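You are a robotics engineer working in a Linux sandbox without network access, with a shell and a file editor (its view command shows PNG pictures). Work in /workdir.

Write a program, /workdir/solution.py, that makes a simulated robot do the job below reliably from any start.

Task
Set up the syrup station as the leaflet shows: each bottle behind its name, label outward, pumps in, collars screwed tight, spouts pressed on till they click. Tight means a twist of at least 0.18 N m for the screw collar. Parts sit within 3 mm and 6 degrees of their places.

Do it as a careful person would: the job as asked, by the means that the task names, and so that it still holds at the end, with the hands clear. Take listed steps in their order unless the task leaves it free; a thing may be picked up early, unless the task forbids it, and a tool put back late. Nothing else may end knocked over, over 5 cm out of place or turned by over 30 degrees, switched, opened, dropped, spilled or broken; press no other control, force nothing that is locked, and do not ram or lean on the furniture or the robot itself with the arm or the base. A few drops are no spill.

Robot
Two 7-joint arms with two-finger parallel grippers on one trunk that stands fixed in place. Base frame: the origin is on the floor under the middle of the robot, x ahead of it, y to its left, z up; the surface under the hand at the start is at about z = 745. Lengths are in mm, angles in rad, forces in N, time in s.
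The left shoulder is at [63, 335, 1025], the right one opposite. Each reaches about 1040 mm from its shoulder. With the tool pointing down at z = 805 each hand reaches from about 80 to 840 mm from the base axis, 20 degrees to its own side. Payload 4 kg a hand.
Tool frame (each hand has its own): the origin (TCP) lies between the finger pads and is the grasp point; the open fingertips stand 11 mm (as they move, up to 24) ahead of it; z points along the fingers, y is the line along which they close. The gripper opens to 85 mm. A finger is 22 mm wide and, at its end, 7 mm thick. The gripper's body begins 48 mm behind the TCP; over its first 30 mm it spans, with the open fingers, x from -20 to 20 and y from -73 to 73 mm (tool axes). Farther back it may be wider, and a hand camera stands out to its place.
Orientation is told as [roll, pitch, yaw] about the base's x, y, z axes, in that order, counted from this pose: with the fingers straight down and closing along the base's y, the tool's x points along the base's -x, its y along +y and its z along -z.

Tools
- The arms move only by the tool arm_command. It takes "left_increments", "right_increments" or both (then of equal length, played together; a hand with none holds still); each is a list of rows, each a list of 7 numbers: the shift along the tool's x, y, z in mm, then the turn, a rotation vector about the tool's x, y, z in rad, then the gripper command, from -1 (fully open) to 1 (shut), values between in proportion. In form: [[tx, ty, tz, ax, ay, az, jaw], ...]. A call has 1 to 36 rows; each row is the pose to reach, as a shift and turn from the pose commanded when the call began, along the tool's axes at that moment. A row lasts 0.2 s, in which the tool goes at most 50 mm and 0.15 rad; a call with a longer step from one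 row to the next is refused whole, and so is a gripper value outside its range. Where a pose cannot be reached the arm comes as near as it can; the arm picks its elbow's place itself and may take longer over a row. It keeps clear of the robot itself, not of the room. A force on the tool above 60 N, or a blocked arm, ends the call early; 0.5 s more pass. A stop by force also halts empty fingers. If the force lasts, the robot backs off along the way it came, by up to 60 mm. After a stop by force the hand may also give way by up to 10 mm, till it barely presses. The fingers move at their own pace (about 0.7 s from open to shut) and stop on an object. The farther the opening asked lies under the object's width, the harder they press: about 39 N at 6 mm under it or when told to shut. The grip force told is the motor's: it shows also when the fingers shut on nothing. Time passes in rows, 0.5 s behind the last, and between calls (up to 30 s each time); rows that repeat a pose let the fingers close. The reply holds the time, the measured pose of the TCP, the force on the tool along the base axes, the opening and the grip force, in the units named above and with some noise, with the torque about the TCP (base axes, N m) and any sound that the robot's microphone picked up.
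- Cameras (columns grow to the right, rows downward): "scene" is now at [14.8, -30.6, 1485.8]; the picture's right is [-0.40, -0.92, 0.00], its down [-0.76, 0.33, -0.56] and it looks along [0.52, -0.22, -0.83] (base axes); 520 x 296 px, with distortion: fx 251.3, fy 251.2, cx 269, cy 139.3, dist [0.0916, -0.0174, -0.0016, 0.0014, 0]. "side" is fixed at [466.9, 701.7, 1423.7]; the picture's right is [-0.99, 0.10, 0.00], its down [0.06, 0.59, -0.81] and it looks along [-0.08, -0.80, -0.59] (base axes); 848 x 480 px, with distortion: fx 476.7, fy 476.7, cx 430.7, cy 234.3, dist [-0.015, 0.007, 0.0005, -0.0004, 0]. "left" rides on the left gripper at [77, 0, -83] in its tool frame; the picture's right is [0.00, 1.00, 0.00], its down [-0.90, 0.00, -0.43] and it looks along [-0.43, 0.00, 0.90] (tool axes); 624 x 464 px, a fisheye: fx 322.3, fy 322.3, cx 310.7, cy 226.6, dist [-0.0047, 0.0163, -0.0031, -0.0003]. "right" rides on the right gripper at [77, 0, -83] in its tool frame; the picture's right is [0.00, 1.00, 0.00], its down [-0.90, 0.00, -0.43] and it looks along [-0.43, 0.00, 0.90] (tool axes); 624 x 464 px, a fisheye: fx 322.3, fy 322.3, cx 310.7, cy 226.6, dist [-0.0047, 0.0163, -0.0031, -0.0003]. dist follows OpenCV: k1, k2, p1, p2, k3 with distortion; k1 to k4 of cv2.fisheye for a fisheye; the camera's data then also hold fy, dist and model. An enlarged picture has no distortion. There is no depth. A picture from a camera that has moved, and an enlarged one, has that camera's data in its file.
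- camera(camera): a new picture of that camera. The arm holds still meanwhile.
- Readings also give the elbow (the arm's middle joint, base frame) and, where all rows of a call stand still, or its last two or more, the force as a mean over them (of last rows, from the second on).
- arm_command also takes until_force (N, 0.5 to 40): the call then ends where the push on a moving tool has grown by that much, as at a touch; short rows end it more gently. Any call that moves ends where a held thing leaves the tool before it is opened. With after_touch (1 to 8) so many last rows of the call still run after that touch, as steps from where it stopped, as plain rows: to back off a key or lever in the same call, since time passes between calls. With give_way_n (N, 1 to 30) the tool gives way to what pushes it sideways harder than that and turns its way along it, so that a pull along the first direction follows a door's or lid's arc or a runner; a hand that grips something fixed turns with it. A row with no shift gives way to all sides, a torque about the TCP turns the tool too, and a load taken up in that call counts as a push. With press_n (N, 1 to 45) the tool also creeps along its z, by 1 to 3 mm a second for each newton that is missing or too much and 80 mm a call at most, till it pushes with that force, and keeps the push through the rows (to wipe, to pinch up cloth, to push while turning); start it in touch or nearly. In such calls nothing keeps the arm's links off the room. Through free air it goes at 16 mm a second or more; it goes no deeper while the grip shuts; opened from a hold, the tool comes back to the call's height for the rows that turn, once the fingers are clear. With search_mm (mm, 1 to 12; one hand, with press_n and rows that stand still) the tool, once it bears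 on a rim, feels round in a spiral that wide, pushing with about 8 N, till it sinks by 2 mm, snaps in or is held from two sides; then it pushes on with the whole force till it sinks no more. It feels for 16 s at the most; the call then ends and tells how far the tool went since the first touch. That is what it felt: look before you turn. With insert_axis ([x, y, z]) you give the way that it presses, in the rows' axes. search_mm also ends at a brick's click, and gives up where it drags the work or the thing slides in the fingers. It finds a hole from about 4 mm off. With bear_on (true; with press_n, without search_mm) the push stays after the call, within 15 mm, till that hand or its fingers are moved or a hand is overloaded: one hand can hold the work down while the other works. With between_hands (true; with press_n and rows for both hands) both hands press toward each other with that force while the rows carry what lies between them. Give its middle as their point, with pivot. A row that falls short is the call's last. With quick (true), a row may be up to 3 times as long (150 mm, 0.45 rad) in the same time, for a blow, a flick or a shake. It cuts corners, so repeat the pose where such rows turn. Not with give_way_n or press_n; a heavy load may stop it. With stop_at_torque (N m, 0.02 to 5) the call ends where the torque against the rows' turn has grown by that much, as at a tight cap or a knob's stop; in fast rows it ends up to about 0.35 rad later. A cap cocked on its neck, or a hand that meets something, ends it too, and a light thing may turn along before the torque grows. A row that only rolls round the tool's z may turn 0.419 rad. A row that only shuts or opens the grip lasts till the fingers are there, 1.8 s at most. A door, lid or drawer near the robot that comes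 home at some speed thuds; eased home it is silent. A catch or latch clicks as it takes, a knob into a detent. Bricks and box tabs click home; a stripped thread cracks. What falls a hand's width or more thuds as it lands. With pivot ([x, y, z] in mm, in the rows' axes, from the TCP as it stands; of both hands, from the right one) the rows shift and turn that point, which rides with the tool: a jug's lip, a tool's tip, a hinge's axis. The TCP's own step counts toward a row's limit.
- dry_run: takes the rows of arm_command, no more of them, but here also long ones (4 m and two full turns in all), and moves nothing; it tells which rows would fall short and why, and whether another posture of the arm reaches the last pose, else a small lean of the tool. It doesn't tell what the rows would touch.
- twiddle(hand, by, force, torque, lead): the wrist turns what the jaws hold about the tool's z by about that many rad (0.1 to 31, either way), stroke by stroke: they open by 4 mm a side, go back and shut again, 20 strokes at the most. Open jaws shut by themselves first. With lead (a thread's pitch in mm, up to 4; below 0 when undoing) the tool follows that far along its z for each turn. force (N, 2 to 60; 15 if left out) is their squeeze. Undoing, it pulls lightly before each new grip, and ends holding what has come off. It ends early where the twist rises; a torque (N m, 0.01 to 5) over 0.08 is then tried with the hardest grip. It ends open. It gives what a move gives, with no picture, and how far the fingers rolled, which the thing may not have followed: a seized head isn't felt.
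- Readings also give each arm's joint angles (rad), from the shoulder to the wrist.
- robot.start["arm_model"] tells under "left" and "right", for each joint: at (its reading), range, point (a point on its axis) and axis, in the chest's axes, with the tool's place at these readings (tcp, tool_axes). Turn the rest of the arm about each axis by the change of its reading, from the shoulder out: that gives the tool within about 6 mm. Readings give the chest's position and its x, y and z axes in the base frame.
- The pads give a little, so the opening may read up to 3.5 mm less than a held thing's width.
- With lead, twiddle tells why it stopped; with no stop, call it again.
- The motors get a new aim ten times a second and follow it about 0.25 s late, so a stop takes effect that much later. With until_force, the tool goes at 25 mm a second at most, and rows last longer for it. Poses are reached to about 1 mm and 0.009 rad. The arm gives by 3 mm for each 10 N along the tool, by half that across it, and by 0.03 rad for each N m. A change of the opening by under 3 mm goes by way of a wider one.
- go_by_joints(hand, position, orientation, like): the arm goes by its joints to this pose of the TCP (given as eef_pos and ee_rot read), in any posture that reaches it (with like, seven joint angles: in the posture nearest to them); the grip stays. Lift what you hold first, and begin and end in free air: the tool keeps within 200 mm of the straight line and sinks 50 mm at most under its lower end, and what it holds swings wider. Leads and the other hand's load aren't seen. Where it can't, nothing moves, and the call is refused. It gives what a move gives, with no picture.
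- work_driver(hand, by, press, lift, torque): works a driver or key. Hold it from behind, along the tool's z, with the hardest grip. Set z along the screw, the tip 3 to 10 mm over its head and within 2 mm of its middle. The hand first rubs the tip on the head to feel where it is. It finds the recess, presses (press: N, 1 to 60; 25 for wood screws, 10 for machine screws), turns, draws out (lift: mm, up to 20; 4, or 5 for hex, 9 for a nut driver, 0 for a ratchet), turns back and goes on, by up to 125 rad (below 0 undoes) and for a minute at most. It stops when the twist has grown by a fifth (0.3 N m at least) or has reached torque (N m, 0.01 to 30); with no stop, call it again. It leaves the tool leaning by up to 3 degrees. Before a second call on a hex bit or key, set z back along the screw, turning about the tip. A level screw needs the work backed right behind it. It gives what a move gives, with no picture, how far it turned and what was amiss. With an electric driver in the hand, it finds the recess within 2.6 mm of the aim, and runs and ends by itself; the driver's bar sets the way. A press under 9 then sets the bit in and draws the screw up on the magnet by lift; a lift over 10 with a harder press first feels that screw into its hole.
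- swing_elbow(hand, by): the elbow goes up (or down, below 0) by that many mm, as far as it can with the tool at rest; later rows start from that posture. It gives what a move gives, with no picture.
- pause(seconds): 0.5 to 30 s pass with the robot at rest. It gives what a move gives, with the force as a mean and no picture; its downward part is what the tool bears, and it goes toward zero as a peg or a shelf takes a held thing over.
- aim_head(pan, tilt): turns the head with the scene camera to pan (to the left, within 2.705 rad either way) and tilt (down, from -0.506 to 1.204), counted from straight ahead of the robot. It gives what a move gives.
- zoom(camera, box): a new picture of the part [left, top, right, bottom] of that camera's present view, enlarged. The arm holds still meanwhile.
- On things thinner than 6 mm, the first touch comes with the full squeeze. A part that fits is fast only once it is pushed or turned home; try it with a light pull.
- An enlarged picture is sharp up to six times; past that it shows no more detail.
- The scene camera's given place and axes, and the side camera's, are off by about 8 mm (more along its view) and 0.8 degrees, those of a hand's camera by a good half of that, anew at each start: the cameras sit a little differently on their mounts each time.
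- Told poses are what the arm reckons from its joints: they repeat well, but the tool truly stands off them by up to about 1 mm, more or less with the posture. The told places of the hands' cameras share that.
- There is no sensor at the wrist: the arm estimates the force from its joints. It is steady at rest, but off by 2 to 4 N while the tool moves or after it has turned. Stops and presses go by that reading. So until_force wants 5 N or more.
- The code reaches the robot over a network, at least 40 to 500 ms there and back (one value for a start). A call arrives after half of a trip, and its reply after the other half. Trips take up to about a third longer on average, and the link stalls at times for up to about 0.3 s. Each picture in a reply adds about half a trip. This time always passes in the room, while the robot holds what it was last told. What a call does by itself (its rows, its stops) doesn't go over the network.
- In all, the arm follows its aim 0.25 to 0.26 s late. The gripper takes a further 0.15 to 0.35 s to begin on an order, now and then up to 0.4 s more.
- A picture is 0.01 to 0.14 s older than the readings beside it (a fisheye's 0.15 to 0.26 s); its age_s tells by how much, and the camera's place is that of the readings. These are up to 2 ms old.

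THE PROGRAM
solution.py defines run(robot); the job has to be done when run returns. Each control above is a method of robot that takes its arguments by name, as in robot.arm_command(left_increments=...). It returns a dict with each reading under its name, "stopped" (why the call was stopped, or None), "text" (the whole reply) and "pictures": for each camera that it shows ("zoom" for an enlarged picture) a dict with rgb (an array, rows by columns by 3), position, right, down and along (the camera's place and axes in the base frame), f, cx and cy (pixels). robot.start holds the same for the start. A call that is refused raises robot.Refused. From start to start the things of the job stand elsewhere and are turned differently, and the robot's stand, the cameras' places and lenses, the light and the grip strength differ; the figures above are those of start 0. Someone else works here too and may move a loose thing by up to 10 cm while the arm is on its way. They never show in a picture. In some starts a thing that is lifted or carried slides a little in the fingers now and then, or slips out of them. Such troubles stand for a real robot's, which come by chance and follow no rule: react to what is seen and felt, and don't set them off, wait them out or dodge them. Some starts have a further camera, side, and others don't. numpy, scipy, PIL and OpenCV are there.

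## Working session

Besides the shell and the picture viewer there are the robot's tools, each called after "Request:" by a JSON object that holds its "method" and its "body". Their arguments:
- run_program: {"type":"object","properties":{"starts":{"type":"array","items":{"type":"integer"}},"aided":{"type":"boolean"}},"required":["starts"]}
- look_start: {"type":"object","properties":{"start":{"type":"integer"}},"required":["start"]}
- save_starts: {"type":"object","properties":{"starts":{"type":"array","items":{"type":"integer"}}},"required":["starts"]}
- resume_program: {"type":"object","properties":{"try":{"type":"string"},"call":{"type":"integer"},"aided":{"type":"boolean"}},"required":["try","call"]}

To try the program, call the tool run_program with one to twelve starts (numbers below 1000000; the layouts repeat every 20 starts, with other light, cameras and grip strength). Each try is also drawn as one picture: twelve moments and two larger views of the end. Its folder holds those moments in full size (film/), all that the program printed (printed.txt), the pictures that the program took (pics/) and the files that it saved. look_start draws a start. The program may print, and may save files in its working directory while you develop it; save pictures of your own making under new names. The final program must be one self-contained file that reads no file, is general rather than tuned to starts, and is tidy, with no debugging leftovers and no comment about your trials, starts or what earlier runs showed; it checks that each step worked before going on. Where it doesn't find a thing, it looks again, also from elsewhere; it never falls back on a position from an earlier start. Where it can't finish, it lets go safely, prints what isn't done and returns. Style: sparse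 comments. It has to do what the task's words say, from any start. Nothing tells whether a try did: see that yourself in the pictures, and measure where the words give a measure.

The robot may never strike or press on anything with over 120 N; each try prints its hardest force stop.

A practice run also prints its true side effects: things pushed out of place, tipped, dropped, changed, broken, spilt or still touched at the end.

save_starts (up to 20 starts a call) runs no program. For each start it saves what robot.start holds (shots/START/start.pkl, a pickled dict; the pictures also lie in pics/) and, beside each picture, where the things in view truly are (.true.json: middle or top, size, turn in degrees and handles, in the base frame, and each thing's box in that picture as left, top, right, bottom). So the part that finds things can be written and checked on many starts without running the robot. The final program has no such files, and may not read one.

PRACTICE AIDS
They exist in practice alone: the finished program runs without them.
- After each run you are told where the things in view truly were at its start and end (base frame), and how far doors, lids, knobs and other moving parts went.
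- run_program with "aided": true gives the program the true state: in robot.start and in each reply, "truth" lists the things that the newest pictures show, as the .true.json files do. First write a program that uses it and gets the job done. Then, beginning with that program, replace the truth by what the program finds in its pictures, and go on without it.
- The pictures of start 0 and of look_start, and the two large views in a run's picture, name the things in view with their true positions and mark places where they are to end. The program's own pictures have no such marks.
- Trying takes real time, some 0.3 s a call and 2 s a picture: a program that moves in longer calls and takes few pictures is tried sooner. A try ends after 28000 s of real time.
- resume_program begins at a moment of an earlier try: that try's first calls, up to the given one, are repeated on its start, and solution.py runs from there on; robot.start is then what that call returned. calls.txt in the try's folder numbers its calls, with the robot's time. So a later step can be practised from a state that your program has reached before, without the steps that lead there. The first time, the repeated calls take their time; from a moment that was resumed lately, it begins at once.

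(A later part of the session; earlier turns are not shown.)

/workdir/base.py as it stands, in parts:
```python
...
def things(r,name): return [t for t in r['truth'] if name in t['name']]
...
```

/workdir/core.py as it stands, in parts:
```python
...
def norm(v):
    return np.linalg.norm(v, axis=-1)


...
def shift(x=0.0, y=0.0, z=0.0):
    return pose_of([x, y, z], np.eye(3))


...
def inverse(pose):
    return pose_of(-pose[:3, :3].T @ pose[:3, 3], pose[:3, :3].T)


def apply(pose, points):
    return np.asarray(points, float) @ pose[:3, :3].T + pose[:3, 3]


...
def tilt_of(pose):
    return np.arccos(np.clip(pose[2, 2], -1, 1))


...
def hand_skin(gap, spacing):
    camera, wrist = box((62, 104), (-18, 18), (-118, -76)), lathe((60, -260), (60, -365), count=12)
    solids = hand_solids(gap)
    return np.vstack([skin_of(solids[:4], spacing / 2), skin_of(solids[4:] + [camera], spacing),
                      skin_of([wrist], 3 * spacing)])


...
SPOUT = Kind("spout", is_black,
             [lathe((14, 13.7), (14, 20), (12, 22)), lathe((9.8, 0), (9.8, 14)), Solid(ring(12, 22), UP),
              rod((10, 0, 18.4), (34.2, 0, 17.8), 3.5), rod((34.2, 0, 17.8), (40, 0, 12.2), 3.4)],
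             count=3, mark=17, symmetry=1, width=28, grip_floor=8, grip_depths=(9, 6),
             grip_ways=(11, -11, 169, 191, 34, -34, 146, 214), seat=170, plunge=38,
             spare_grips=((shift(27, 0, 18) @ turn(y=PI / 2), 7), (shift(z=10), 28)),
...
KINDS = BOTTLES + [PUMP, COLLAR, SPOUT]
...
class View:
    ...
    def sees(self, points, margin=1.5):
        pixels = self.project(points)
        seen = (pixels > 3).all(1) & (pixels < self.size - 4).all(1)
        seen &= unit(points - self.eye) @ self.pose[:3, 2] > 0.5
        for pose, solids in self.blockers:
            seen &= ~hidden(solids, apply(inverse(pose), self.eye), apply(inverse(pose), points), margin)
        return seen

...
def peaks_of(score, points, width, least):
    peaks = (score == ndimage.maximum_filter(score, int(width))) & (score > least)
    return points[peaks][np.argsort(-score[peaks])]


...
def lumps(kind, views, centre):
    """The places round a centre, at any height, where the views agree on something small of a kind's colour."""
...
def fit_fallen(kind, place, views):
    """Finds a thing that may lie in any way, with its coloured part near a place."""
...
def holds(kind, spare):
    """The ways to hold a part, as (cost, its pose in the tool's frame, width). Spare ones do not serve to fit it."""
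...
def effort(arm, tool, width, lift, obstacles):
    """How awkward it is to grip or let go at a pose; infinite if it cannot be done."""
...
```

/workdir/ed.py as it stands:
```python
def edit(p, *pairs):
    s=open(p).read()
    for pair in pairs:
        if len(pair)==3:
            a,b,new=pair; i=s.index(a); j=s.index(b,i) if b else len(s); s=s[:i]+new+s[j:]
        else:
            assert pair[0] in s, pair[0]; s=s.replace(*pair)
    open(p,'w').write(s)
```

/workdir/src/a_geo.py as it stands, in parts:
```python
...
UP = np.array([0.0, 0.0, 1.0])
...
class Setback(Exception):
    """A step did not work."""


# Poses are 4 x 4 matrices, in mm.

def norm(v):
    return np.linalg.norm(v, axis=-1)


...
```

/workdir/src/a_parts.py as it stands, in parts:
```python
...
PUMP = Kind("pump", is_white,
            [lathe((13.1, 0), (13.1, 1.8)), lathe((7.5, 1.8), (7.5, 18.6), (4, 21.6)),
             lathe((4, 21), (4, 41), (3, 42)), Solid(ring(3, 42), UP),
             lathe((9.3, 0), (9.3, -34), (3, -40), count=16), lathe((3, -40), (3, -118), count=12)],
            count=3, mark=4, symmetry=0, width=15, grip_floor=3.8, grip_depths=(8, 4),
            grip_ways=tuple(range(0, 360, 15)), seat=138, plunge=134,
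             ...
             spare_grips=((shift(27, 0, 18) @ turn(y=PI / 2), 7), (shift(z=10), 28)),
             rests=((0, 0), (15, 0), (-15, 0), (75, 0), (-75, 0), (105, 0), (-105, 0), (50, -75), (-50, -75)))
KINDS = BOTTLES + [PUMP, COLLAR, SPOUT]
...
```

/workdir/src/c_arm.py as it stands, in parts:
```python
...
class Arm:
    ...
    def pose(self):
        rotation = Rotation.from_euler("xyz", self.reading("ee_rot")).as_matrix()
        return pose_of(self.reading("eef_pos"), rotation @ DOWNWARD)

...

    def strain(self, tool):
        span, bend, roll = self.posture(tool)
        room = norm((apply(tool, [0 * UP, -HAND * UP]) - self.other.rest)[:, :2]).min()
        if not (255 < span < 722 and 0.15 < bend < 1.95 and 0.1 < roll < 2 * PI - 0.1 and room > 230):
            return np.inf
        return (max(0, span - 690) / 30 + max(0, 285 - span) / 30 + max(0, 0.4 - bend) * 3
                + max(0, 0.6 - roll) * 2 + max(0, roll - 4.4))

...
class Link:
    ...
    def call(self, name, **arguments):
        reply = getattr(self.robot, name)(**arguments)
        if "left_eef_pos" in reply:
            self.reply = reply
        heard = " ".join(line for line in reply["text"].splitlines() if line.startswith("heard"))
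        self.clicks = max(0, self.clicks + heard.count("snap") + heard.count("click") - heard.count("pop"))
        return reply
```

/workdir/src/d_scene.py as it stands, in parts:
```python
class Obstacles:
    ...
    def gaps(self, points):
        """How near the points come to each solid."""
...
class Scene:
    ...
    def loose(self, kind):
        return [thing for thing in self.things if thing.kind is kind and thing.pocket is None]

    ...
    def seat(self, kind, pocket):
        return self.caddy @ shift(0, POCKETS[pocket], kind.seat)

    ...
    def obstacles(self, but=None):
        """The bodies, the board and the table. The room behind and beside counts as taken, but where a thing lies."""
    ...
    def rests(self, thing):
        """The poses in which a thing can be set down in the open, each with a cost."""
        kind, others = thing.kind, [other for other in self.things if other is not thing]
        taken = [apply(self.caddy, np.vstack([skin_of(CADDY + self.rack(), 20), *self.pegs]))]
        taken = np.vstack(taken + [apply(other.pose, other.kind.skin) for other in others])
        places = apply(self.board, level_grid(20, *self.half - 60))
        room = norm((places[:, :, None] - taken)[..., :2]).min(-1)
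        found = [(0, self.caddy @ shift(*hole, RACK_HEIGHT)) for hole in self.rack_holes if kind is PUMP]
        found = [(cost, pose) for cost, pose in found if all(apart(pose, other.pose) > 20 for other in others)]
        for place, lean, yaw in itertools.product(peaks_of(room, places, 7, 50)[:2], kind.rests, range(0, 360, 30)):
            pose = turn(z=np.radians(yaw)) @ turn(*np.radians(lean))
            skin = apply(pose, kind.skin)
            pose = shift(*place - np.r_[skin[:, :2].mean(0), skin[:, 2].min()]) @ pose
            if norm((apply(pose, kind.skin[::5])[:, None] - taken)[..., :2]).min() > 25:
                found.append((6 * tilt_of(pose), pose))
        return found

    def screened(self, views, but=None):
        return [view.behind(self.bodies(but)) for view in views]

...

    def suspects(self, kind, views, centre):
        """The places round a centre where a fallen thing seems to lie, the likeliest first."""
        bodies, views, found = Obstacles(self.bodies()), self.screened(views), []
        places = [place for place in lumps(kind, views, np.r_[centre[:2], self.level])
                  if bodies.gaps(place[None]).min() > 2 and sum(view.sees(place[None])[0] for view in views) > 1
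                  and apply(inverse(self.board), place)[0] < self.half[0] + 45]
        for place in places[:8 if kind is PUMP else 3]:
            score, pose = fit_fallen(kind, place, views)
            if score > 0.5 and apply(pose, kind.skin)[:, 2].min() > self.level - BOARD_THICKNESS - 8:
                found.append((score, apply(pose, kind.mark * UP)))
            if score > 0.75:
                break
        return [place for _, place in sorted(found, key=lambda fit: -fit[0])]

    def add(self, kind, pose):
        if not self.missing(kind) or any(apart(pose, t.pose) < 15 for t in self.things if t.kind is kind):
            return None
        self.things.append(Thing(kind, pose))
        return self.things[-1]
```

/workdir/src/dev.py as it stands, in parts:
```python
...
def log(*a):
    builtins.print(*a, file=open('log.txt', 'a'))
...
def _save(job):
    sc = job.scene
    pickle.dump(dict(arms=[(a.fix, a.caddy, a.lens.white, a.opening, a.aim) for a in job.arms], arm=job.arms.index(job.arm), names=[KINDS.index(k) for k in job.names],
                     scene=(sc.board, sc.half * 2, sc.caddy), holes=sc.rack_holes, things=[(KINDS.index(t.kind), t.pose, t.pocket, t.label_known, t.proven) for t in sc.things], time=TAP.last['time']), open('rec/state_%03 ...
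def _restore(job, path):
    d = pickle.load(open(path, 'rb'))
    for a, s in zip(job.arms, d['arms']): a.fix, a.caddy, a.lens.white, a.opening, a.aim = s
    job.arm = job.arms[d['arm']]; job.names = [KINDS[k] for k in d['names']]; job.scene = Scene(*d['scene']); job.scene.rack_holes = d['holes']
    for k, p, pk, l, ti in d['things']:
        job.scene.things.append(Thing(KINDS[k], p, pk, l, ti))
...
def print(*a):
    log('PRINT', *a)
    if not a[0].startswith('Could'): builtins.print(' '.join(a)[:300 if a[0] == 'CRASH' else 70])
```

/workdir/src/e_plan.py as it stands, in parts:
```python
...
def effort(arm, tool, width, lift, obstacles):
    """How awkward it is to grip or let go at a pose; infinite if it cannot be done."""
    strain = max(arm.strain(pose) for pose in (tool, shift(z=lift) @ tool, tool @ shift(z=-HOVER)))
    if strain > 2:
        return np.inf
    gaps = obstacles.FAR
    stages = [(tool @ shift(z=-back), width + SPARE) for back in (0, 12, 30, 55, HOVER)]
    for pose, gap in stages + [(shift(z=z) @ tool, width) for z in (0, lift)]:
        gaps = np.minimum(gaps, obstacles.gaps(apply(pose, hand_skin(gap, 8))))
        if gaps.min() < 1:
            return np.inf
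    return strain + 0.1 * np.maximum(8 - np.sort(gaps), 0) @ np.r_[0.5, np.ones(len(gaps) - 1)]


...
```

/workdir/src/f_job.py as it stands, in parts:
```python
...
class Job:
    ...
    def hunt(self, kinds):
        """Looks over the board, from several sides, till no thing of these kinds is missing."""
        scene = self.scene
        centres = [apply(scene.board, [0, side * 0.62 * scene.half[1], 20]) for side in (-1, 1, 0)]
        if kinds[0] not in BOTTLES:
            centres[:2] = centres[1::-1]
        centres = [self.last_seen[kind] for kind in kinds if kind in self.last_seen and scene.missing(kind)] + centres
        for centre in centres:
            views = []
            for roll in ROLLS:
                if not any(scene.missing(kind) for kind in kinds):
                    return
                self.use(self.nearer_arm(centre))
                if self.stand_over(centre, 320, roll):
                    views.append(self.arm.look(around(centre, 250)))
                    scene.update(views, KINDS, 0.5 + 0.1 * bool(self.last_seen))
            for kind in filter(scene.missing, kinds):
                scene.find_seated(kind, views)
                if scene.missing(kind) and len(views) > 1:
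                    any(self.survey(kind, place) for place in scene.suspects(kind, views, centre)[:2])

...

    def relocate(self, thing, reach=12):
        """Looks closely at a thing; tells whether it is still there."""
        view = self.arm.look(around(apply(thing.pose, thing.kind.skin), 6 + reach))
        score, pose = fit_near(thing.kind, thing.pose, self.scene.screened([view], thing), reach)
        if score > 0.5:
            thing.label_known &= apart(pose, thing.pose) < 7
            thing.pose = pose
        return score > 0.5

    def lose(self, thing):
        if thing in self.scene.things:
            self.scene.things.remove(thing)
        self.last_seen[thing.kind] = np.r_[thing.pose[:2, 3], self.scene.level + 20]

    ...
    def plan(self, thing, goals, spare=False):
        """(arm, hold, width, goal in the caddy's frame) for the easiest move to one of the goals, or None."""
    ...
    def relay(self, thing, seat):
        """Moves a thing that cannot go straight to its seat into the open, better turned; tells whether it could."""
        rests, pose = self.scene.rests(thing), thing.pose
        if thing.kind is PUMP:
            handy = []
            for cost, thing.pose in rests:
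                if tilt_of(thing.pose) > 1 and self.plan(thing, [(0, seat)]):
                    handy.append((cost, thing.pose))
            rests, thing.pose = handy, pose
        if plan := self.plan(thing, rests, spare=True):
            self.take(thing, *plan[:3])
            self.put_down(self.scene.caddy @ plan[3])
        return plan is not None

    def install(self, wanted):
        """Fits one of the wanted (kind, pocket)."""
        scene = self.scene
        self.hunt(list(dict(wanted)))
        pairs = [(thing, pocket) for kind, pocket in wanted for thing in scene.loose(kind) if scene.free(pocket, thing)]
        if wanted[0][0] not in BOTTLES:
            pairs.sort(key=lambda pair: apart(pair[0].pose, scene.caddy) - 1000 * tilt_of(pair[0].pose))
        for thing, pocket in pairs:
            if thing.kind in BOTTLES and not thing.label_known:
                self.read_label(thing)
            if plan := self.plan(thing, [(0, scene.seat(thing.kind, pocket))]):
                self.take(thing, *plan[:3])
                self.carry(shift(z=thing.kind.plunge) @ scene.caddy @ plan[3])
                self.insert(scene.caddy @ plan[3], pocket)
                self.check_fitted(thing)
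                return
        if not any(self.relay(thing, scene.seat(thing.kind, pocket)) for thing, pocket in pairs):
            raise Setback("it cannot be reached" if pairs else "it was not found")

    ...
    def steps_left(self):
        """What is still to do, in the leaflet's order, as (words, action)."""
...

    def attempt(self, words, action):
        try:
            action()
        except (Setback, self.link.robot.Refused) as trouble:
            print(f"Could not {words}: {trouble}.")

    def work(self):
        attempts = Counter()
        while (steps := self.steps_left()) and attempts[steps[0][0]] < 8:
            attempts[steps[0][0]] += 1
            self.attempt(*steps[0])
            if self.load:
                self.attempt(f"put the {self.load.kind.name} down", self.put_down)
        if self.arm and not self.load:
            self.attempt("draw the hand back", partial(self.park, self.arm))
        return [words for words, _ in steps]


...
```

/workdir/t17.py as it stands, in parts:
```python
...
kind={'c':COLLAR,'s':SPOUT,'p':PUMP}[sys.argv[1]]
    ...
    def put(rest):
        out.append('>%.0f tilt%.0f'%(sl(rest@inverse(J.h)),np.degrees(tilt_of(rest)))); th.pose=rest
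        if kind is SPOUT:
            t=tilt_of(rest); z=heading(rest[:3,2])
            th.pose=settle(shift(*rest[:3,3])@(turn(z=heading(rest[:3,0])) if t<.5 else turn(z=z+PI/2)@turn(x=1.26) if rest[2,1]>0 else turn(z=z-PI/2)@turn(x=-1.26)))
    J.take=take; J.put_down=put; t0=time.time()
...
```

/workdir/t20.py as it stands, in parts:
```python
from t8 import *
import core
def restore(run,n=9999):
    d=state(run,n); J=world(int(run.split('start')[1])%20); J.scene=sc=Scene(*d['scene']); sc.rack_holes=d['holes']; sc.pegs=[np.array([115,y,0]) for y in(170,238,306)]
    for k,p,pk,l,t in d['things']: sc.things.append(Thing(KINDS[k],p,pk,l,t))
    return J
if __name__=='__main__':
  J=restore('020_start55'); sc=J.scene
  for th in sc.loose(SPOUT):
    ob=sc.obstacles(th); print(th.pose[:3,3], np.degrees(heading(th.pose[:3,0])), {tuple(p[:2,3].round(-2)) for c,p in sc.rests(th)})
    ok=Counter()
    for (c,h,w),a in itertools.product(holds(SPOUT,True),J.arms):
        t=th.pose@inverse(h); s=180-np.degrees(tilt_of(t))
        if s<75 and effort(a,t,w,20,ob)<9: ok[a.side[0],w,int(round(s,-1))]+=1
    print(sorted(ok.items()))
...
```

```bash
cd /workdir; cat > t19.py <<'E'
from t20 import *
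J=restore('020_start55'); sc=J.scene; th=sc.loose(SPOUT)[0]; ob=sc.obstacles(th); R=sc.rests(th); why=Counter()
for (c,h,w),a in itertools.product(holds(SPOUT,True),J.arms):
    t=th.pose@inverse(h); s=180-np.degrees(tilt_of(t))
    if s<75 and effort(a,t,w,20,ob)<9:
        for _,g in R:
            p=g@inverse(h); s2=180-np.degrees(tilt_of(p))
            if s2<60: why[a.side[0],int(np.degrees(tilt_of(g))+.5),'strain' if max(a.strain(p),a.strain(p@shift(z=-80)))>2 else 'hit %d'%(3*(ob.gaps(apply(p,hand_skin(w+12,8))).min()//3))]+=1
print(sorted(why.items()))
E
python t19.py
```

```text
[(('l', 105, 'hit -12'), 59), (('l', 105, 'hit -15'), 10), (('l', 105, 'hit -18'), 7), (('l', 105, 'hit -21'), 10), (('l', 105, 'hit -24'), 11), (('l', 105, 'hit -27'), 3), (('l', 105, 'hit -3'), 19), (('l', 105, 'hit -30'), 6), (('l', 105, 'hit -33'), 10), (('l', 105, 'hit -39'), 6), (('l', 105, 'hit -42'), 3), (('l', 105, 'hit -45'), 3), (('l', 105, 'hit -57'), 2), (('l', 105, 'hit -6'), 54), (('l', 105, 'hit -60'), 2), (('l', 105, 'hit -66'), 3), (('l', 105, 'hit -72'), 1), (('l', 105, 'hit -9'), 61), (('l', 105, 'hit 0'), 20), (('l', 105, 'strain'), 214), (('r', 105, 'hit -12'), 2), (('r', 105, 'hit -18'), 1), (('r', 105, 'hit -24'), 1), (('r', 105, 'hit -27'), 1), (('r', 105, 'hit -3'), 1), (('r', 105, 'hit -9'), 4), (('r', 105, 'strain'), 350)]
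```

```bash
cd /workdir; python - <<'E'
from ed import edit
edit('src/a_geo.py',('''    """A step did not work."""
''','''    """A step did not work."""
    weight = 1


class Impasse(Setback):
    """A step did not work, and trying it again is unlikely to help."""
    weight = 4
'''))
edit('src/a_parts.py',("(105, 0), (-105, 0), (50, -75), (-50, -75)","(105, 0), (-105, 0), (17, -86), (-17, -86)"))
edit('src/c_arm.py',('''    def strain(self, tool):
''','''    def strain(self, tool, margin=0):
'''),("255 < span < 722 and","245 + margin < span < 729 - margin and"))
edit('src/e_plan.py',("arm.strain(pose) for pose in (tool,","arm.strain(pose, 12) for pose in (tool,"))
edit('src/d_scene.py',('    def suspects(self','    def add(self','''    def find_fallen(self, kind, views, centre):
        bodies, views = Obstacles(self.bodies()), self.screened(views)
        places = [place for place in lumps(kind, views, np.r_[centre[:2], self.level])
                  if bodies.gaps(place[None]).min() > 2 and sum(view.sees(place[None])[0] for view in views) > 1
                  and apply(inverse(self.board), place)[0] < self.half[0] + 45]
        for place in places[:8 if kind is PUMP else 3]:
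            score, pose = fit_fallen(kind, place, views)
            if 0.5 < score < 0.68:
                score, pose = fit_fallen(kind, apply(pose, kind.mark * UP), views)
            height = apply(pose, kind.skin)[:, 2].min() - self.level
            if score >= 0.68 and height > -20 and self.add(kind, shift(z=-height * (abs(height) < 4)) @ pose):
                return

'''),("peaks_of(room, places, 7, 50)[:2]","peaks_of(room, places, 5, 45)[:5]"))
edit('src/f_job.py',
('''                    any(self.survey''','    def relocate(self','''                    scene.find_fallen(kind, views, centre)

'''),
('''        if not any(self.relay(thing, scene.seat(thing.kind, pocket)) for thing, pocket in pairs):
            raise Setback(''','''        if not any(self.relay(thing, scene.seat(thing.kind, pocket)) for thing, pocket in dict(pairs).items()):
            raise Impasse('''),
('''    def attempt(self, words, action):''','''            if self.load:''','''    def attempt(self, words, action):
        """Tells how much patience the attempt has cost."""
        try:
            action()
        except (Setback, self.link.robot.Refused) as trouble:
            print(f"Could not {words}: {trouble}.")
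            return getattr(trouble, "weight", 1)
        return 1

    def work(self):
        spent = Counter()
        while (steps := self.steps_left()) and spent[steps[0][0]] < 10:
            spent[steps[0][0]] += self.attempt(*steps[0])
'''))
E
./mk; sed -i 's/turn(z=heading(rest\[:3,0\])) if t<.5 else/turn(z=heading(rest[:3,0])) if t<.5 else pose_of(0,rest[:3,:3]) if rest[2,0]>.9 else/' t17.py; (python t17.py s 0 1 2 3 4 5 6 > /tmp/a.txt &  python t17.py s 8 9 12 15 15 16 18 > /tmp/b.txt; wait); cat /tmp/a.txt /tmp/b.txt; python t8.py 16 8 1
```

```text
1642 core.py
0 (180, 0) 101 233 -122 relay l w28 40 >52 tilt88 relay l w28 2 >2 tilt88 OK l 28>60 10s
0 (72, 0) 145 9 -26 relay l w28 14 >15 tilt75 relay l w7 29 >46 tilt0 OK r 0>0 7s
1 (180, 0) 133 43 17 relay l w28 40 >52 tilt88 OK l 48>40 4s
1 (72, 0) 53 164 13 STUCK 4s
2 (180, 0) 83 176 -68 relay r w28 40 >52 tilt88 relay l w7 39 >50 tilt0 OK l 0>0 8s
2 (72, 0) 95 -53 -33 relay l w28 28 >25 tilt75 relay l w28 17 >15 tilt75 relay l w7 29 >46 tilt0 OK l 0>0 11s
3 (180, 0) 70 -8 86 relay l w28 40 >35 tilt105 relay l w7 29 >46 tilt0 OK r 0>0 7s
3 (72, 0) 146 154 14 relay l w7 29 >46 tilt0 OK r 0>0 4s
4 (180, 0) 102 -59 42 relay l w28 40 >52 tilt88 OK l 48>40 4s
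4 (72, 0) 128 115 143 relay l w7 23 >48 tilt15 OK r 0>0 4s
5 (180, 0) 56 124 121 relay l w28 30 >45 tilt105 relay l w7 29 >46 tilt0 OK l 0>0 8s
5 (72, 0) 109 -9 117 relay l w7 29 >46 tilt0 OK l 0>0 4s
6 (180, 0) 101 79 87 relay l w28 40 >35 tilt105 relay l w7 29 >46 tilt0 OK r 0>0 7s
6 (72, 0) 65 187 63 relay l w7 29 >46 tilt0 OK r 0>0 5s
8 (180, 0) 101 233 -122 relay l w28 40 >52 tilt88 relay l w28 2 >2 tilt88 relay l w28 2 >2 tilt88 relay l w28 2 >2 tilt88 19s
8 (72, 0) 145 9 -26 relay l w28 14 >15 tilt75 relay l w7 29 >46 tilt0 OK l 0>0 8s
9 (180, 0) 133 43 17 relay l w28 50 >42 tilt88 relay l w7 17 >17 tilt88 OK l 18>70 9s
9 (72, 0) 53 164 13 STUCK 4s
12 (180, 0) 83 176 -68 relay r w28 40 >52 tilt88 relay l w28 2 >2 tilt88 relay l w7 21 >71 tilt15 OK l 0>0 13s
12 (72, 0) 95 -53 -33 relay l w28 28 >25 tilt75 relay l w7 29 >46 tilt0 OK l 0>0 7s
15 (180, 0) 70 -8 86 relay r w28 50 >55 tilt75 relay l w7 23 >48 tilt15 OK l 0>0 8s
15 (72, 0) 146 154 14 relay r w7 29 >31 tilt15 OK l 0>0 5s
15 (180, 0) 102 -59 42 relay l w28 40 >52 tilt88 relay l w7 53 >41 tilt0 OK l 10>10 8s
15 (72, 0) 128 115 143 relay l w7 29 >46 tilt0 OK l 10>10 4s
16 (180, 0) 56 124 121 relay l w28 30 >45 tilt105 relay l w7 29 >46 tilt0 OK l 10>10 8s
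16 (72, 0) 109 -9 117 relay l w7 29 >46 tilt0 OK l 10>10 4s
18 (180, 0) 101 79 87 relay l w28 30 >45 tilt105 relay l w7 29 >46 tilt0 OK l 10>10 9s
18 (72, 0) 65 187 63 relay l w7 29 >46 tilt0 OK l 10>10 4s
16 r l 0° L4 0s | m l 0° L3 0s | c l 0° L3 0s | p r 20° L4 1s | p r 20° L4 1s | p r 10° L4 0s | c l 0° L4 1s | c l 10° L4 0s | c r 10° L2 1s | s l 0° L4 0s | s l 0° L4 0s | s l 10° L2 0s
8 r l 0° L4 0s | m l 0° L3 0s | c l 0° L3 0s | p l 20° L4 1s | p r 10° L4 0s | p r 0° L4 0s | c l 0° L4 1s | c l 0° L4 1s | c r 0° L2 0s | s l 0° L4 0s | s l 0° L4 0s | s r 0° L2 0s
1 r r 0° L4 0s | m r 0° L3 0s | c r 0° L3 0s | p r 0° L4 0s | p r 0° L4 0s | p r 0° L4 0s | c r 0° L4 0s | c r 0° L4 0s | c r 0° L2 0s | s r 0° L4 0s | s r 0° L4 0s | s r 0° L2 0s
```

```bash
cd /workdir; python - <<'E'
from ed import edit
edit('src/f_job.py',('''        rests, pose = self.scene.rests(thing), thing.pose
''','''        if plan := self.plan(thing, rests, spare=True):''','''        rests, pose = [], thing.pose
        for cost, thing.pose in self.scene.rests(thing):
            if tilt_of(thing.pose) > 1 and self.plan(thing, [(0, seat)]):
                rests.append((2, thing.pose))
            elif thing.kind is not PUMP:
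                rests.append((cost, thing.pose))
        thing.pose = pose
'''))
edit('src/dev.py',("holes=sc.rack_holes,","holes=sc.rack_holes, pegs=sc.pegs, head=job.head_caddy, clicks=job.link.clicks,"),
("    for k, p, pk, l, ti in d['things']:","    job.scene.pegs = d.get('pegs', [np.array([115, y, 0]) for y in (170, 238, 306)]); job.head_caddy = d.get('head', job.scene.caddy); job.head_view = View(job.link.call('camera', camera='scene')['pictures']['scene'])\n    job.link.clicks = sum(KINDS[t[0]] is SPOUT and t[2] is not None for t in d['things'])\n    for k, p, pk, l, ti in d['things']:"))
E
cat > src/x_res.py <<'E'
def dev_run(tap):
    job = Job(tap); path, lost = eval(open('/workdir/res.txt').read()); _restore(job, '/workdir/runs/' + path)
    for a in job.arms: a.aim = a.pose; a.opening = a.gap
    for t in list(job.scene.things):
        if tilt_of(t.pose) > 0.5: job.lose(t)
    for name, near, seen in lost:
        kind, = [k for k in KINDS if k.name == name]
        if near: job.scene.things.remove(min(job.scene.loose(kind), key=lambda t: norm(t.pose[:2, 3] - near)))
        job.last_seen[kind] = np.array([*seen, 777.])
    if STOP := os.path.exists('/workdir/stop.txt') and open('/workdir/stop.txt').read().strip():
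        sl = job.steps_left; job.steps_left = lambda: [s for s in sl() if STOP in s[0]]
    print('LEFT ' + str(job.work()))
E
echo "('020_start55/rec/state_453.st',[])" > res.txt; echo "fit the spout" > stop.txt; ./mk dev src/x_res.py
```

```text
1642 core.py
```

Request:
{"method": "resume_program", "body": {"try": "020_start55", "call": 453, "aided": true}}

```text
start 55: the program ran to its end; ended at 1363 s after 25 calls; force stops 0; side effects: none; picture: runs/021_start55/film.png
truly, at the start (base frame, mm): caramel syrup bottle middle [365.0, 360.0, 822.0], turned -82.0 degrees; syrup pump middle [475.0, -120.0, 845.0], turned -90.0 degrees; mint syrup bottle middle [460.0, 280.0, 822.0], turned -102.0 degrees; syrup pump middle [475.0, -175.0, 845.0], turned -90.0 degrees; raspberry syrup bottle middle [315.0, 265.0, 822.0], turned -85.0 degrees; syrup pump middle [475.0, -230.0, 845.0], turned -90.0 degrees; screw collar middle [380.0, -95.0, 766.0], turned -90.0 degrees; pump spout middle [295.0, -95.0, 768.0], turned -90.0 degrees; screw collar middle [380.0, -163.0, 766.0], turned -90.0 degrees; pump spout middle [295.0, -163.0, 768.0], turned -90.0 degrees; screw collar middle [368.0, -249.0, 766.0], turned -64.0 degrees; pump spout middle [295.0, -231.0, 768.0], turned -90.0 degrees; syrup caddy middle [425.0, 75.0, 775.0], turned -90.0 degrees; teal parts board middle [385.0, 75.0, 814.0], turned -90.0 degrees; syrup station leaflet middle [691.0, 257.0, 878.0], turned -92.0 degrees
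truly, at the end (base frame, mm): caramel syrup bottle middle [426.0, 155.0, 830.0], turned -92.0 degrees; syrup pump middle [426.0, 154.0, 857.0], turned -88.0 degrees; mint syrup bottle middle [425.0, 75.0, 830.0], turned -92.0 degrees; syrup pump middle [426.0, 75.0, 857.0], turned -108.0 degrees; raspberry syrup bottle middle [425.0, -5.0, 830.0], turned -92.0 degrees; syrup pump middle [426.0, -5.0, 857.0], turned -89.0 degrees; screw collar middle [426.0, 155.0, 891.0], turned -113.0 degrees; pump spout middle [349.0, 90.0, 768.0], turned -85.0 degrees; screw collar middle [425.0, 75.0, 891.0], turned -118.0 degrees; pump spout middle [384.0, -187.0, 768.0], turned -170.0 degrees; screw collar middle [425.0, -5.0, 891.0], turned -76.0 degrees; pump spout middle [410.0, 154.0, 938.0], turned -89.0 degrees
LEFT ['fit the spout of the mint bottle', 'fit the spout of the raspbe
```

```bash
cd /workdir; cat > lg <<'E'
#!/bin/bash
grep -v -E "near#.* 0\.[0-4]. moved|fallen#[0-9]+ \w+ 0\.[0-4]|install| hunt |plan .*\)  cpu|plan .*\(\(0 \[" /workdir/runs/$1*/log.txt | sed -E 's/ \(\(.{60,}\)\)\)? ->/ ->/; s/ cpu .*//; s/ +/ /g' | cut -c1-${3:-140} | head -${2:-60}
E
chmod +x lg; ./lg 021 90
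```

```text
/workdir/runs/021_start55
 fallen#10 spou 0.74 [ 379.3 -171.6 776.6]/170 err [-0.6 0.4 -1.1] yaw 179.1 tilt 180
 found#10 spou [ 379.3 -171.6 780.5]/170 err [-0.6 0.4 2.8] yaw 179.1 tilt 180
 fallen#16 spou 0.59 [ 379.2 -171.9 772.7]/156 err [ 0. -2. 0.2] yaw -179.6 tilt 180
 fallen#16 spou 0.67 [ 371.9 -176.1 753.2]/62 err [-1. -2.5 -8.9] yaw 175.8 tilt 180
 fallen#16 spou 0.65 [336.3 87.4 775.4]/162 err [ 0.7 2.3 -4.2] yaw -178.2 tilt 180
 fallen#16 spou 0.65 [336.9 88.4 772.3]/155 err [-0.5 5. -8.3] yaw -174.0 tilt 180
 fallen#24 spou 0.76 [333.6 90. 779. ]/177 err [-0.7 0.2 -0.1] yaw 178.2 tilt 180
 found#24 spou [333.6 90. 779.6]/177 err [-0.7 0.2 0.5] yaw 178.2 tilt 180
#24-24 t1321 relay (spou[334. 90. 780.] [424.5 -4.3 927. ]/0) -> False
#24-24 t1321 relay (spou[ 380. -171. 781.] [424.5 -4.3 927. ]/0) -> False
PRINT Could not fit the spout of the mint bottle: it cannot be reached.
#24-24 t1321 relay (spou[334. 90. 780.] [424.5 -4.3 927. ]/0) -> False
#24-24 t1321 relay (spou[ 380. -171. 781.] [424.5 -4.3 927. ]/0) -> False
PRINT Could not fit the spout of the mint bottle: it cannot be reached.
#24-24 t1321 relay (spou[334. 90. 780.] [424.5 -4.3 927. ]/0) -> False
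#24-24 t1321 relay (spou[ 380. -171. 781.] [424.5 -4.3 927. ]/0) -> False
PRINT Could not fit the spout of the mint bottle: it cannot be reached.
PRINT LEFT ['fit the spout of the mint bottle', 'fit the spout of the raspberry bottle']
END t 1362.3 calls 25
```

```bash
cd /workdir && ./mk && wc -l solution.py && ls && sed -n 1,420p solution.py
```

```text
1642 core.py
1642 solution.py
base.py
cl
core.py
dl.py
e1.py
ed.py
fix.pkl
inj.txt
lay.py
lg
mk
mont.py
pics
res.txt
runs
shots
sm
solution.py
src
start0
stop.txt
t1.py
t10.py
t11.py
t12.py
t13.py
t14.py
t15.py
t16.py
t17.py
t18.py
t19.py
t2.py
t20.py
t3.py
t4.py
t5.py
t6.py
t7.py
t8.py
t9.py
v
"""Sets up the syrup station: bottles into the caddy, then pumps, collars and spouts."""
import copy
import heapq
import itertools
from collections import Counter
from contextlib import suppress
from dataclasses import dataclass
from functools import cached_property, lru_cache, partial

import cv2
import numpy as np
from scipy import ndimage
from scipy.optimize import least_squares
from scipy.spatial import ConvexHull
from scipy.spatial.transform import Rotation

cv2.setNumThreads(1)
PI = np.pi
UP = np.array([0.0, 0.0, 1.0])
DOWNWARD = np.diag([-1.0, 1.0, -1.0])
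TABLE_GUESS = 745.0


class Setback(Exception):
    """A step did not work."""
    weight = 1


class Impasse(Setback):
    """A step did not work, and trying it again is unlikely to help."""
    weight = 4


# Poses are 4 x 4 matrices, in mm.

def norm(v):
    return np.linalg.norm(v, axis=-1)


def unit(v):
    return v / np.maximum(norm(v), 1e-9)[..., None]


def wrap(angle):
    return (angle + PI) % (2 * PI) - PI


def heading(v):
    return np.arctan2(v[1], v[0])


def pose_of(position, rotation):
    pose = np.eye(4)
    pose[:3, :3], pose[:3, 3] = rotation, position
    return pose


def shift(x=0.0, y=0.0, z=0.0):
    return pose_of([x, y, z], np.eye(3))


def turn(x=0.0, y=0.0, z=0.0):
    return pose_of(0, cv2.Rodrigues(np.array([x, y, z], float))[0])


def inverse(pose):
    return pose_of(-pose[:3, :3].T @ pose[:3, 3], pose[:3, :3].T)


def apply(pose, points):
    return np.asarray(points, float) @ pose[:3, :3].T + pose[:3, 3]


def nudge(step):
    return shift(*step[:3]) @ turn(*step[3:])


def step_of(pose):
    return np.r_[pose[:3, 3], Rotation.from_matrix(pose[:3, :3]).as_rotvec()]


def tilt_of(pose):
    return np.arccos(np.clip(pose[2, 2], -1, 1))


def apart(a, b):
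    return norm(a[:3, 3] - b[:3, 3])


def tool_pose(position, yaw, lean=(0.0, 0.0)):
    return shift(*position) @ turn(*lean) @ turn(z=yaw) @ pose_of(0, DOWNWARD)


def yaw_and_lean(tool):
    back = -tool[:3, 2]
    lean = unit(np.cross(UP, back))[:2] * np.arccos(np.clip(back[2], -1, 1))
    return heading(-(turn(*-lean) @ tool)[:3, 0]), lean


def grid(step, *halves):
    axes = [np.arange(-(half // step), half // step + 1) * step for half in halves]
    return np.stack(np.meshgrid(*axes, indexing="ij"), -1).reshape(-1, len(halves))


def level_grid(step, x, y):
    return grid(step, x, y, 0).reshape(2 * int(x // step) + 1, -1, 3)


def around(points, margin):
    return (np.reshape(points, (-1, 1, 3)) + margin * np.vstack([np.eye(3), -np.eye(3)])).reshape(-1, 3)


class Solid:
    """A convex body. One that is flat is only a marking, seen from the side that it faces."""

    def __init__(self, corners, faces=None, clear=False):
        self.corners = np.array(corners, float)
        self.faces, self.clear = faces, clear
        self.middle = self.corners.mean(0)
        self.radius = norm(self.corners - self.middle).max()
        if faces is None:
            self.planes = np.unique(ConvexHull(self.corners).equations.round(4), axis=0)

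    def distance(self, points):
        return (points @ self.planes[:, :3].T + self.planes[:, 3]).max(-1)

    def hides(self, eye, points, margin):
        at_eye = self.planes[:, :3] @ eye + self.planes[:, 3] - margin
        rate = (points - eye) @ self.planes[:, :3].T
        t = -at_eye / np.where(abs(rate) < 1e-9, 1e-9, rate)
        entering = rate < -1e-9
        first = np.where(entering, t, 0).max(1, initial=0)
        return first < np.where(entering, 1, t).min(1, initial=1)


def skin_of(solids, spacing):
    points = [solid.corners for solid in solids]
    for solid in solids:
        if solid.faces is None:
            for a, b, c in solid.corners[ConvexHull(solid.corners).simplices]:
                n = int(2 * max(norm(b - a), norm(c - a), norm(c - b)) / spacing) + 1
                i, j = np.triu_indices(n + 1)
                points.append(a + np.outer(i / n, b - a) + np.outer(1 - j / n, c - a))
    points = np.vstack(points)
    return points[np.unique(np.round(points / spacing), axis=0, return_index=True)[1]]


def box(x, y, z):
    return Solid(list(itertools.product(x, y, z)))


def ring(radius, z, count=32):
    a = np.arange(count) * 2 * PI / count
    return np.c_[radius * np.cos(a), radius * np.sin(a), np.full(count, z)]


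def lathe(*profile, count=32, clear=False):
    return Solid(np.vstack([ring(r, z, count) for r, z in profile]), clear=clear)


def square(half, z, corner=0.0):
    a = (np.arange(4)[:, None] + np.linspace(0, 1, 4)).ravel() * PI / 2
    side = np.repeat([[1, 1], [-1, 1], [-1, -1], [1, -1]], 4, axis=0)
    return np.c_[side * (half - corner) + corner * np.c_[np.cos(a), np.sin(a)], np.full(16, z)]


def rod(a, b, radius):
    a, b = np.array(a, float), np.array(b, float)
    rim = Rotation.align_vectors([b - a], [UP])[0].apply(ring(radius, 0, 16))
    return Solid(np.vstack([a + rim, b + rim]))


def finger_reach(gap):
    return np.sqrt(57.15 ** 2 - (gap / 2 - 5.5) ** 2) - 33.0


@lru_cache
def hand_solids(gap):
    h, tip = gap / 2, finger_reach(gap)
    knuckle = 64 + 0.11 * gap
    sections = [(11, [(h, tip), (h + 7.5, tip), (h, tip - 38), (h + 7.5, tip - 38)]),
                (8, [(h + 7, tip - 8), (h + 13, tip - 18), (h + 15, tip - 40), (h + 7, tip - 40)]),
                (14, [(h + 2, tip - 38), (h + 27, tip - 38), (h + 31, tip - 48), (knuckle, -60),
                      (knuckle, -80), (20, -80)]),
                (20, [(h + 1, tip - 40), (h + 14, tip - 40), (22, -70), (6, -66)])]
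    solids = [Solid([(x, side * y, z) for x in (-half, half) for y, z in outline])
              for half, outline in sections for side in (-1, 1)]
    return solids + [box((-21, 21), (-36, 36), (-80, -48)), box((-58, -20), (-18, 18), (-105, -55)),
                     lathe((40, -72), (47, -130), (47, -260), count=12),
                     box((30, 82), (-60, 60), (-172, -128))]


@lru_cache
def hand_skin(gap, spacing):
    camera, wrist = box((62, 104), (-18, 18), (-118, -76)), lathe((60, -260), (60, -365), count=12)
    solids = hand_solids(gap)
    return np.vstack([skin_of(solids[:4], spacing / 2), skin_of(solids[4:] + [camera], spacing),
                      skin_of([wrist], 3 * spacing)])


def ramp(value, zero, one):
    return np.clip((value - zero) / (one - zero), 0, 1)


# Colour tests take the three channels of View.colour.

def is_teal(light, red, blue):
    return ramp(red, -0.1, -0.2) * ramp(blue - red, 0.08, 0.16)


def is_plain(light, red, blue):
    return ramp(abs(red), 0.24, 0.1) * ramp(abs(blue), 0.18, 0.08)


def is_white(light, red, blue):
    return is_plain(light, red, blue) * ramp(light, 0.4, 0.85)


def is_black(light, red, blue):
    return is_plain(light, red, blue) * ramp(light, 1.0, 0.7)


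def is_gold(light, red, blue):
    return ramp(red - 2 * blue, 0.3, 0.65) * ramp(blue, -0.15, -0.3)


def is_green(light, red, blue):
    return ramp(red, 0.0, -0.15) * ramp(blue, -0.08, -0.18)


def is_brown(light, red, blue):
    return ramp(red, 0.0, 0.15) * ramp(blue, -0.03, -0.09) * ramp(blue, -0.4, -0.28)


def is_red(light, red, blue):
    return ramp(red, 0.08, 0.28) * ramp(blue, -0.09, -0.04)


@dataclass(eq=False)
class Kind:
    """A part's origin lies on its axis where it bears on its seat; x points to its label or nozzle."""
    name: str
    tint: object
    solids: list
    count: int
    mark: float  # the height at which its colour shows best
    symmetry: int  # the turns that give the same outline; 0 if it is round
    width: float  # where it is gripped
    grip_floor: float  # how far down the fingertips come
    grip_depths: tuple
    grip_ways: tuple  # degrees
    seat: float  # its place above the caddy's foot
    plunge: float  # how far above that it is lined up
    spare_grips: tuple = ()  # (axis, width) of more round places by which to pick it up
    rests: tuple = ((0, 0),)  # the leans about x and y, in degrees, in which it can be set down

    @cached_property
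    def skin(self):
        return skin_of(self.solids, 5)

    @property
    def top(self):
        return [solid for solid in self.solids if solid.middle[2] > 0]


CADDY = [box((-40, 40), (-120, 120), (0, 36))]
POCKETS = (-80, 0, 80)
CADDY_TOP = [Solid([(x, y, 36) for x in (-40, 40) for y in (-120, 120)], UP)] + [
    Solid(square(27, 36) + [0, y, 0], UP) for y in POCKETS]
BOARD_THICKNESS, RACK_HEIGHT, RACK_SPAN = 12, 126, 110

GLASS = [Solid(np.vstack([square(22.5, 0, 8), square(24, 1.6, 8), square(24, 97, 8), square(14, 110, 6)]), clear=True),
         lathe((13.4, 110), (13.4, 130), clear=True),
         Solid(square(22, 90, 7.3), UP), Solid(ring(13.4, 130), UP), Solid(ring(11.4, 130), UP)]
MINT, CARAMEL, RASPBERRY = BOTTLES = [
    Kind(f"{name} bottle", tint, GLASS, count=1, mark=80, symmetry=4, width=48, grip_floor=69, grip_depths=(14,),
         grip_ways=(0, 90, 180, 270), seat=8, plunge=44)
    for name, tint in (("mint", is_green), ("caramel", is_brown), ("raspberry", is_red))]
PUMP = Kind("pump", is_white,
            [lathe((13.1, 0), (13.1, 1.8)), lathe((7.5, 1.8), (7.5, 18.6), (4, 21.6)),
             lathe((4, 21), (4, 41), (3, 42)), Solid(ring(3, 42), UP),
             lathe((9.3, 0), (9.3, -34), (3, -40), count=16), lathe((3, -40), (3, -118), count=12)],
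            count=3, mark=4, symmetry=0, width=15, grip_floor=3.8, grip_depths=(8, 4),
            grip_ways=tuple(range(0, 360, 15)), seat=138, plunge=134,
            spare_grips=((shift(z=-17), 18.6),), rests=((0, 85),))
COLLAR = Kind("collar", is_gold,
              [lathe((17.9, 0), (17.9, 18)), Solid(ring(8.4, 18), UP), Solid(ring(17.9, 18), UP),
               Solid(ring(14.5, 0), -UP)],
              count=3, mark=16, symmetry=0, width=36, grip_floor=2, grip_depths=(8,),
              grip_ways=tuple(range(0, 360, 15)), seat=131.5, plunge=82,
              spare_grips=((shift(z=4), 36),), rests=((0, 0), (0, 90)))
SPOUT = Kind("spout", is_black,
             [lathe((14, 13.7), (14, 20), (12, 22)), lathe((9.8, 0), (9.8, 14)), Solid(ring(12, 22), UP),
              rod((10, 0, 18.4), (34.2, 0, 17.8), 3.5), rod((34.2, 0, 17.8), (40, 0, 12.2), 3.4)],
             count=3, mark=17, symmetry=1, width=28, grip_floor=8, grip_depths=(9, 6),
             grip_ways=(11, -11, 169, 191, 34, -34, 146, 214), seat=170, plunge=38,
             spare_grips=((shift(27, 0, 18) @ turn(y=PI / 2), 7), (shift(z=10), 28)),
             rests=((0, 0), (15, 0), (-15, 0), (75, 0), (-75, 0), (105, 0), (-105, 0), (17, -86), (-17, -86)))
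KINDS = BOTTLES + [PUMP, COLLAR, SPOUT]


@dataclass(eq=False)
class Thing:
    kind: Kind
    pose: np.ndarray
    pocket: object = None  # set once it is fitted
    label_known: bool = False
    proven: bool = False  # its place or its tightness has been checked

    @property
    def mark(self):
        return apply(self.pose, [0, 0, self.kind.mark])


class View:
    def __init__(self, picture, fix=np.eye(4), blockers=(), white=np.ones(3)):
        axes = np.array([picture["right"], picture["down"], picture["along"]], float).T
        self.told = pose_of(picture["position"], Rotation.from_matrix(axes).as_matrix())
        self.pose = self.told @ fix
        self.focal = np.array([picture["f"], picture.get("fy", picture["f"])], float)
        self.centre = np.array([picture["cx"], picture["cy"]], float)
        self.model, self.dist = picture.get("model"), picture.get("dist")
        self.rgb = np.asarray(picture["rgb"], np.float32)
        self.size = np.array(self.rgb.shape[1::-1])
        self.blockers, self.white = list(blockers), white
        self.maps = {}

    @property
    def eye(self):
        return self.pose[:3, 3]

    def behind(self, bodies):
        view = copy.copy(self)
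        view.blockers = self.blockers + bodies
        return view

    def project(self, points):
        p = (np.asarray(points, float) - self.eye) @ self.pose[:3, :3]
        xy = p[..., :2] / np.maximum(p[..., 2:], 1.0)
        if self.model == "fisheye":
            r = np.maximum(norm(xy), 1e-9)[..., None]
            t = np.arctan(r)
            xy = xy / r * t * np.polyval([*self.dist[::-1], 1], t * t)
        elif self.dist is not None:
            k1, k2, p1, p2, k3 = self.dist
            r2 = np.minimum((xy ** 2).sum(-1, keepdims=True), 2.5)
            skew = np.array([p2, p1])
            xy = xy * (np.polyval([k3, k2, k1, 1], r2) + 2 * (xy @ skew)[..., None]) + r2 * skew
        return xy * self.focal + self.centre

    def box_around(self, points):
        pixels = self.project(points)
        middle = np.clip((pixels.min(0) + pixels.max(0)) / 2, 20, self.size - 20)
        half = np.maximum(np.ptp(pixels, axis=0) / 2, 40)
        return np.r_[np.maximum(middle - half, 0), np.minimum(middle + half, self.size)].astype(int).tolist()

    def scale(self, point):
        """Pixels to the mm at a point."""
        return norm(self.project(point + self.pose[:3, 0]) - self.project(point))

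    def sees(self, points, margin=1.5):
        pixels = self.project(points)
        seen = (pixels > 3).all(1) & (pixels < self.size - 4).all(1)
        seen &= unit(points - self.eye) @ self.pose[:3, 2] > 0.5
        for pose, solids in self.blockers:
            seen &= ~hidden(solids, apply(inverse(pose), self.eye), apply(inverse(pose), points), margin)
        return seen

    @property
    def colour(self):
        """Brightness, red less green, and blue less green."""
        if "colour" not in self.maps:
            rgb = cv2.GaussianBlur(self.rgb / np.float32(self.white), (0, 0), 1.0)
            rgb *= 85 / (np.median(rgb[::4, ::4].mean(2)) + 1)
            light = rgb.mean(2)
            hue = (rgb[..., [0, 2]] - rgb[..., [1]]) / (light[..., None] + 10)
            self.maps["colour"] = np.dstack([light / 120, hue])
        return self.maps["colour"]

    def tint(self, test):
        if test not in self.maps:
            self.maps[test] = np.float32(test(*np.moveaxis(self.colour, 2, 0)))
        return self.maps[test]

    def grain(self, blur):
        """The way that edges run, as a double angle."""
        if blur not in self.maps:
            smooth = cv2.GaussianBlur(self.colour, (0, 0), 0.6 * blur)
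            dy, dx = (d * blur for d in np.gradient(smooth, axis=(0, 1)))
            xx, yy, xy = (dx * dx).sum(2), (dy * dy).sum(2), (dx * dy).sum(2)
            field = np.dstack([xx - yy, 2 * xy]) / (xx + yy + 0.03 ** 2)[..., None]
            self.maps[blur] = cv2.GaussianBlur(field, (0, 0), 0.5 * blur)
        return self.maps[blur]

    def edges(self, pixels, normals, reach):
        """For each pixel, how far along its normal the likeliest edge lies, and its strength."""
        along = np.arange(-np.ceil(reach) - 1, np.ceil(reach) + 1.1, 0.5)
        profile = sample(self.colour, pixels[:, None] + along[:, None] * normals[:, None])
        strength = norm(profile[:, 2:] - profile[:, :-2])
        before, here, after = strength[:, :-2], strength[:, 1:-1], strength[:, 2:]
        peaks = np.sqrt(here) * (here >= before) * (here >= after)
        best = np.arange(len(pixels)), (peaks * np.exp(-0.5 * (along[2:-2] / reach) ** 2)).argmax(1)
        bend = np.minimum(before[best] - 2 * here[best] + after[best], -1e-6)
        between = np.clip((before[best] - after[best]) / (4 * bend), -0.25, 0.25)
        return along[2:-2][best[1]] + between, peaks[best] ** 2


def sample(image, pixels):
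    return cv2.remap(image, np.float32(pixels), None, cv2.INTER_LINEAR, borderMode=cv2.BORDER_REPLICATE)


def hidden(solids, eye, points, margin):
    result = np.zeros(len(points), bool)
    rays = unit(points - eye)
    for solid in solids:
        near = norm(np.cross(rays, solid.middle - eye)) < solid.radius + margin
        if solid.faces is None and near.any():
            result[near] |= solid.hides(eye, points[near], margin)
    return result
```

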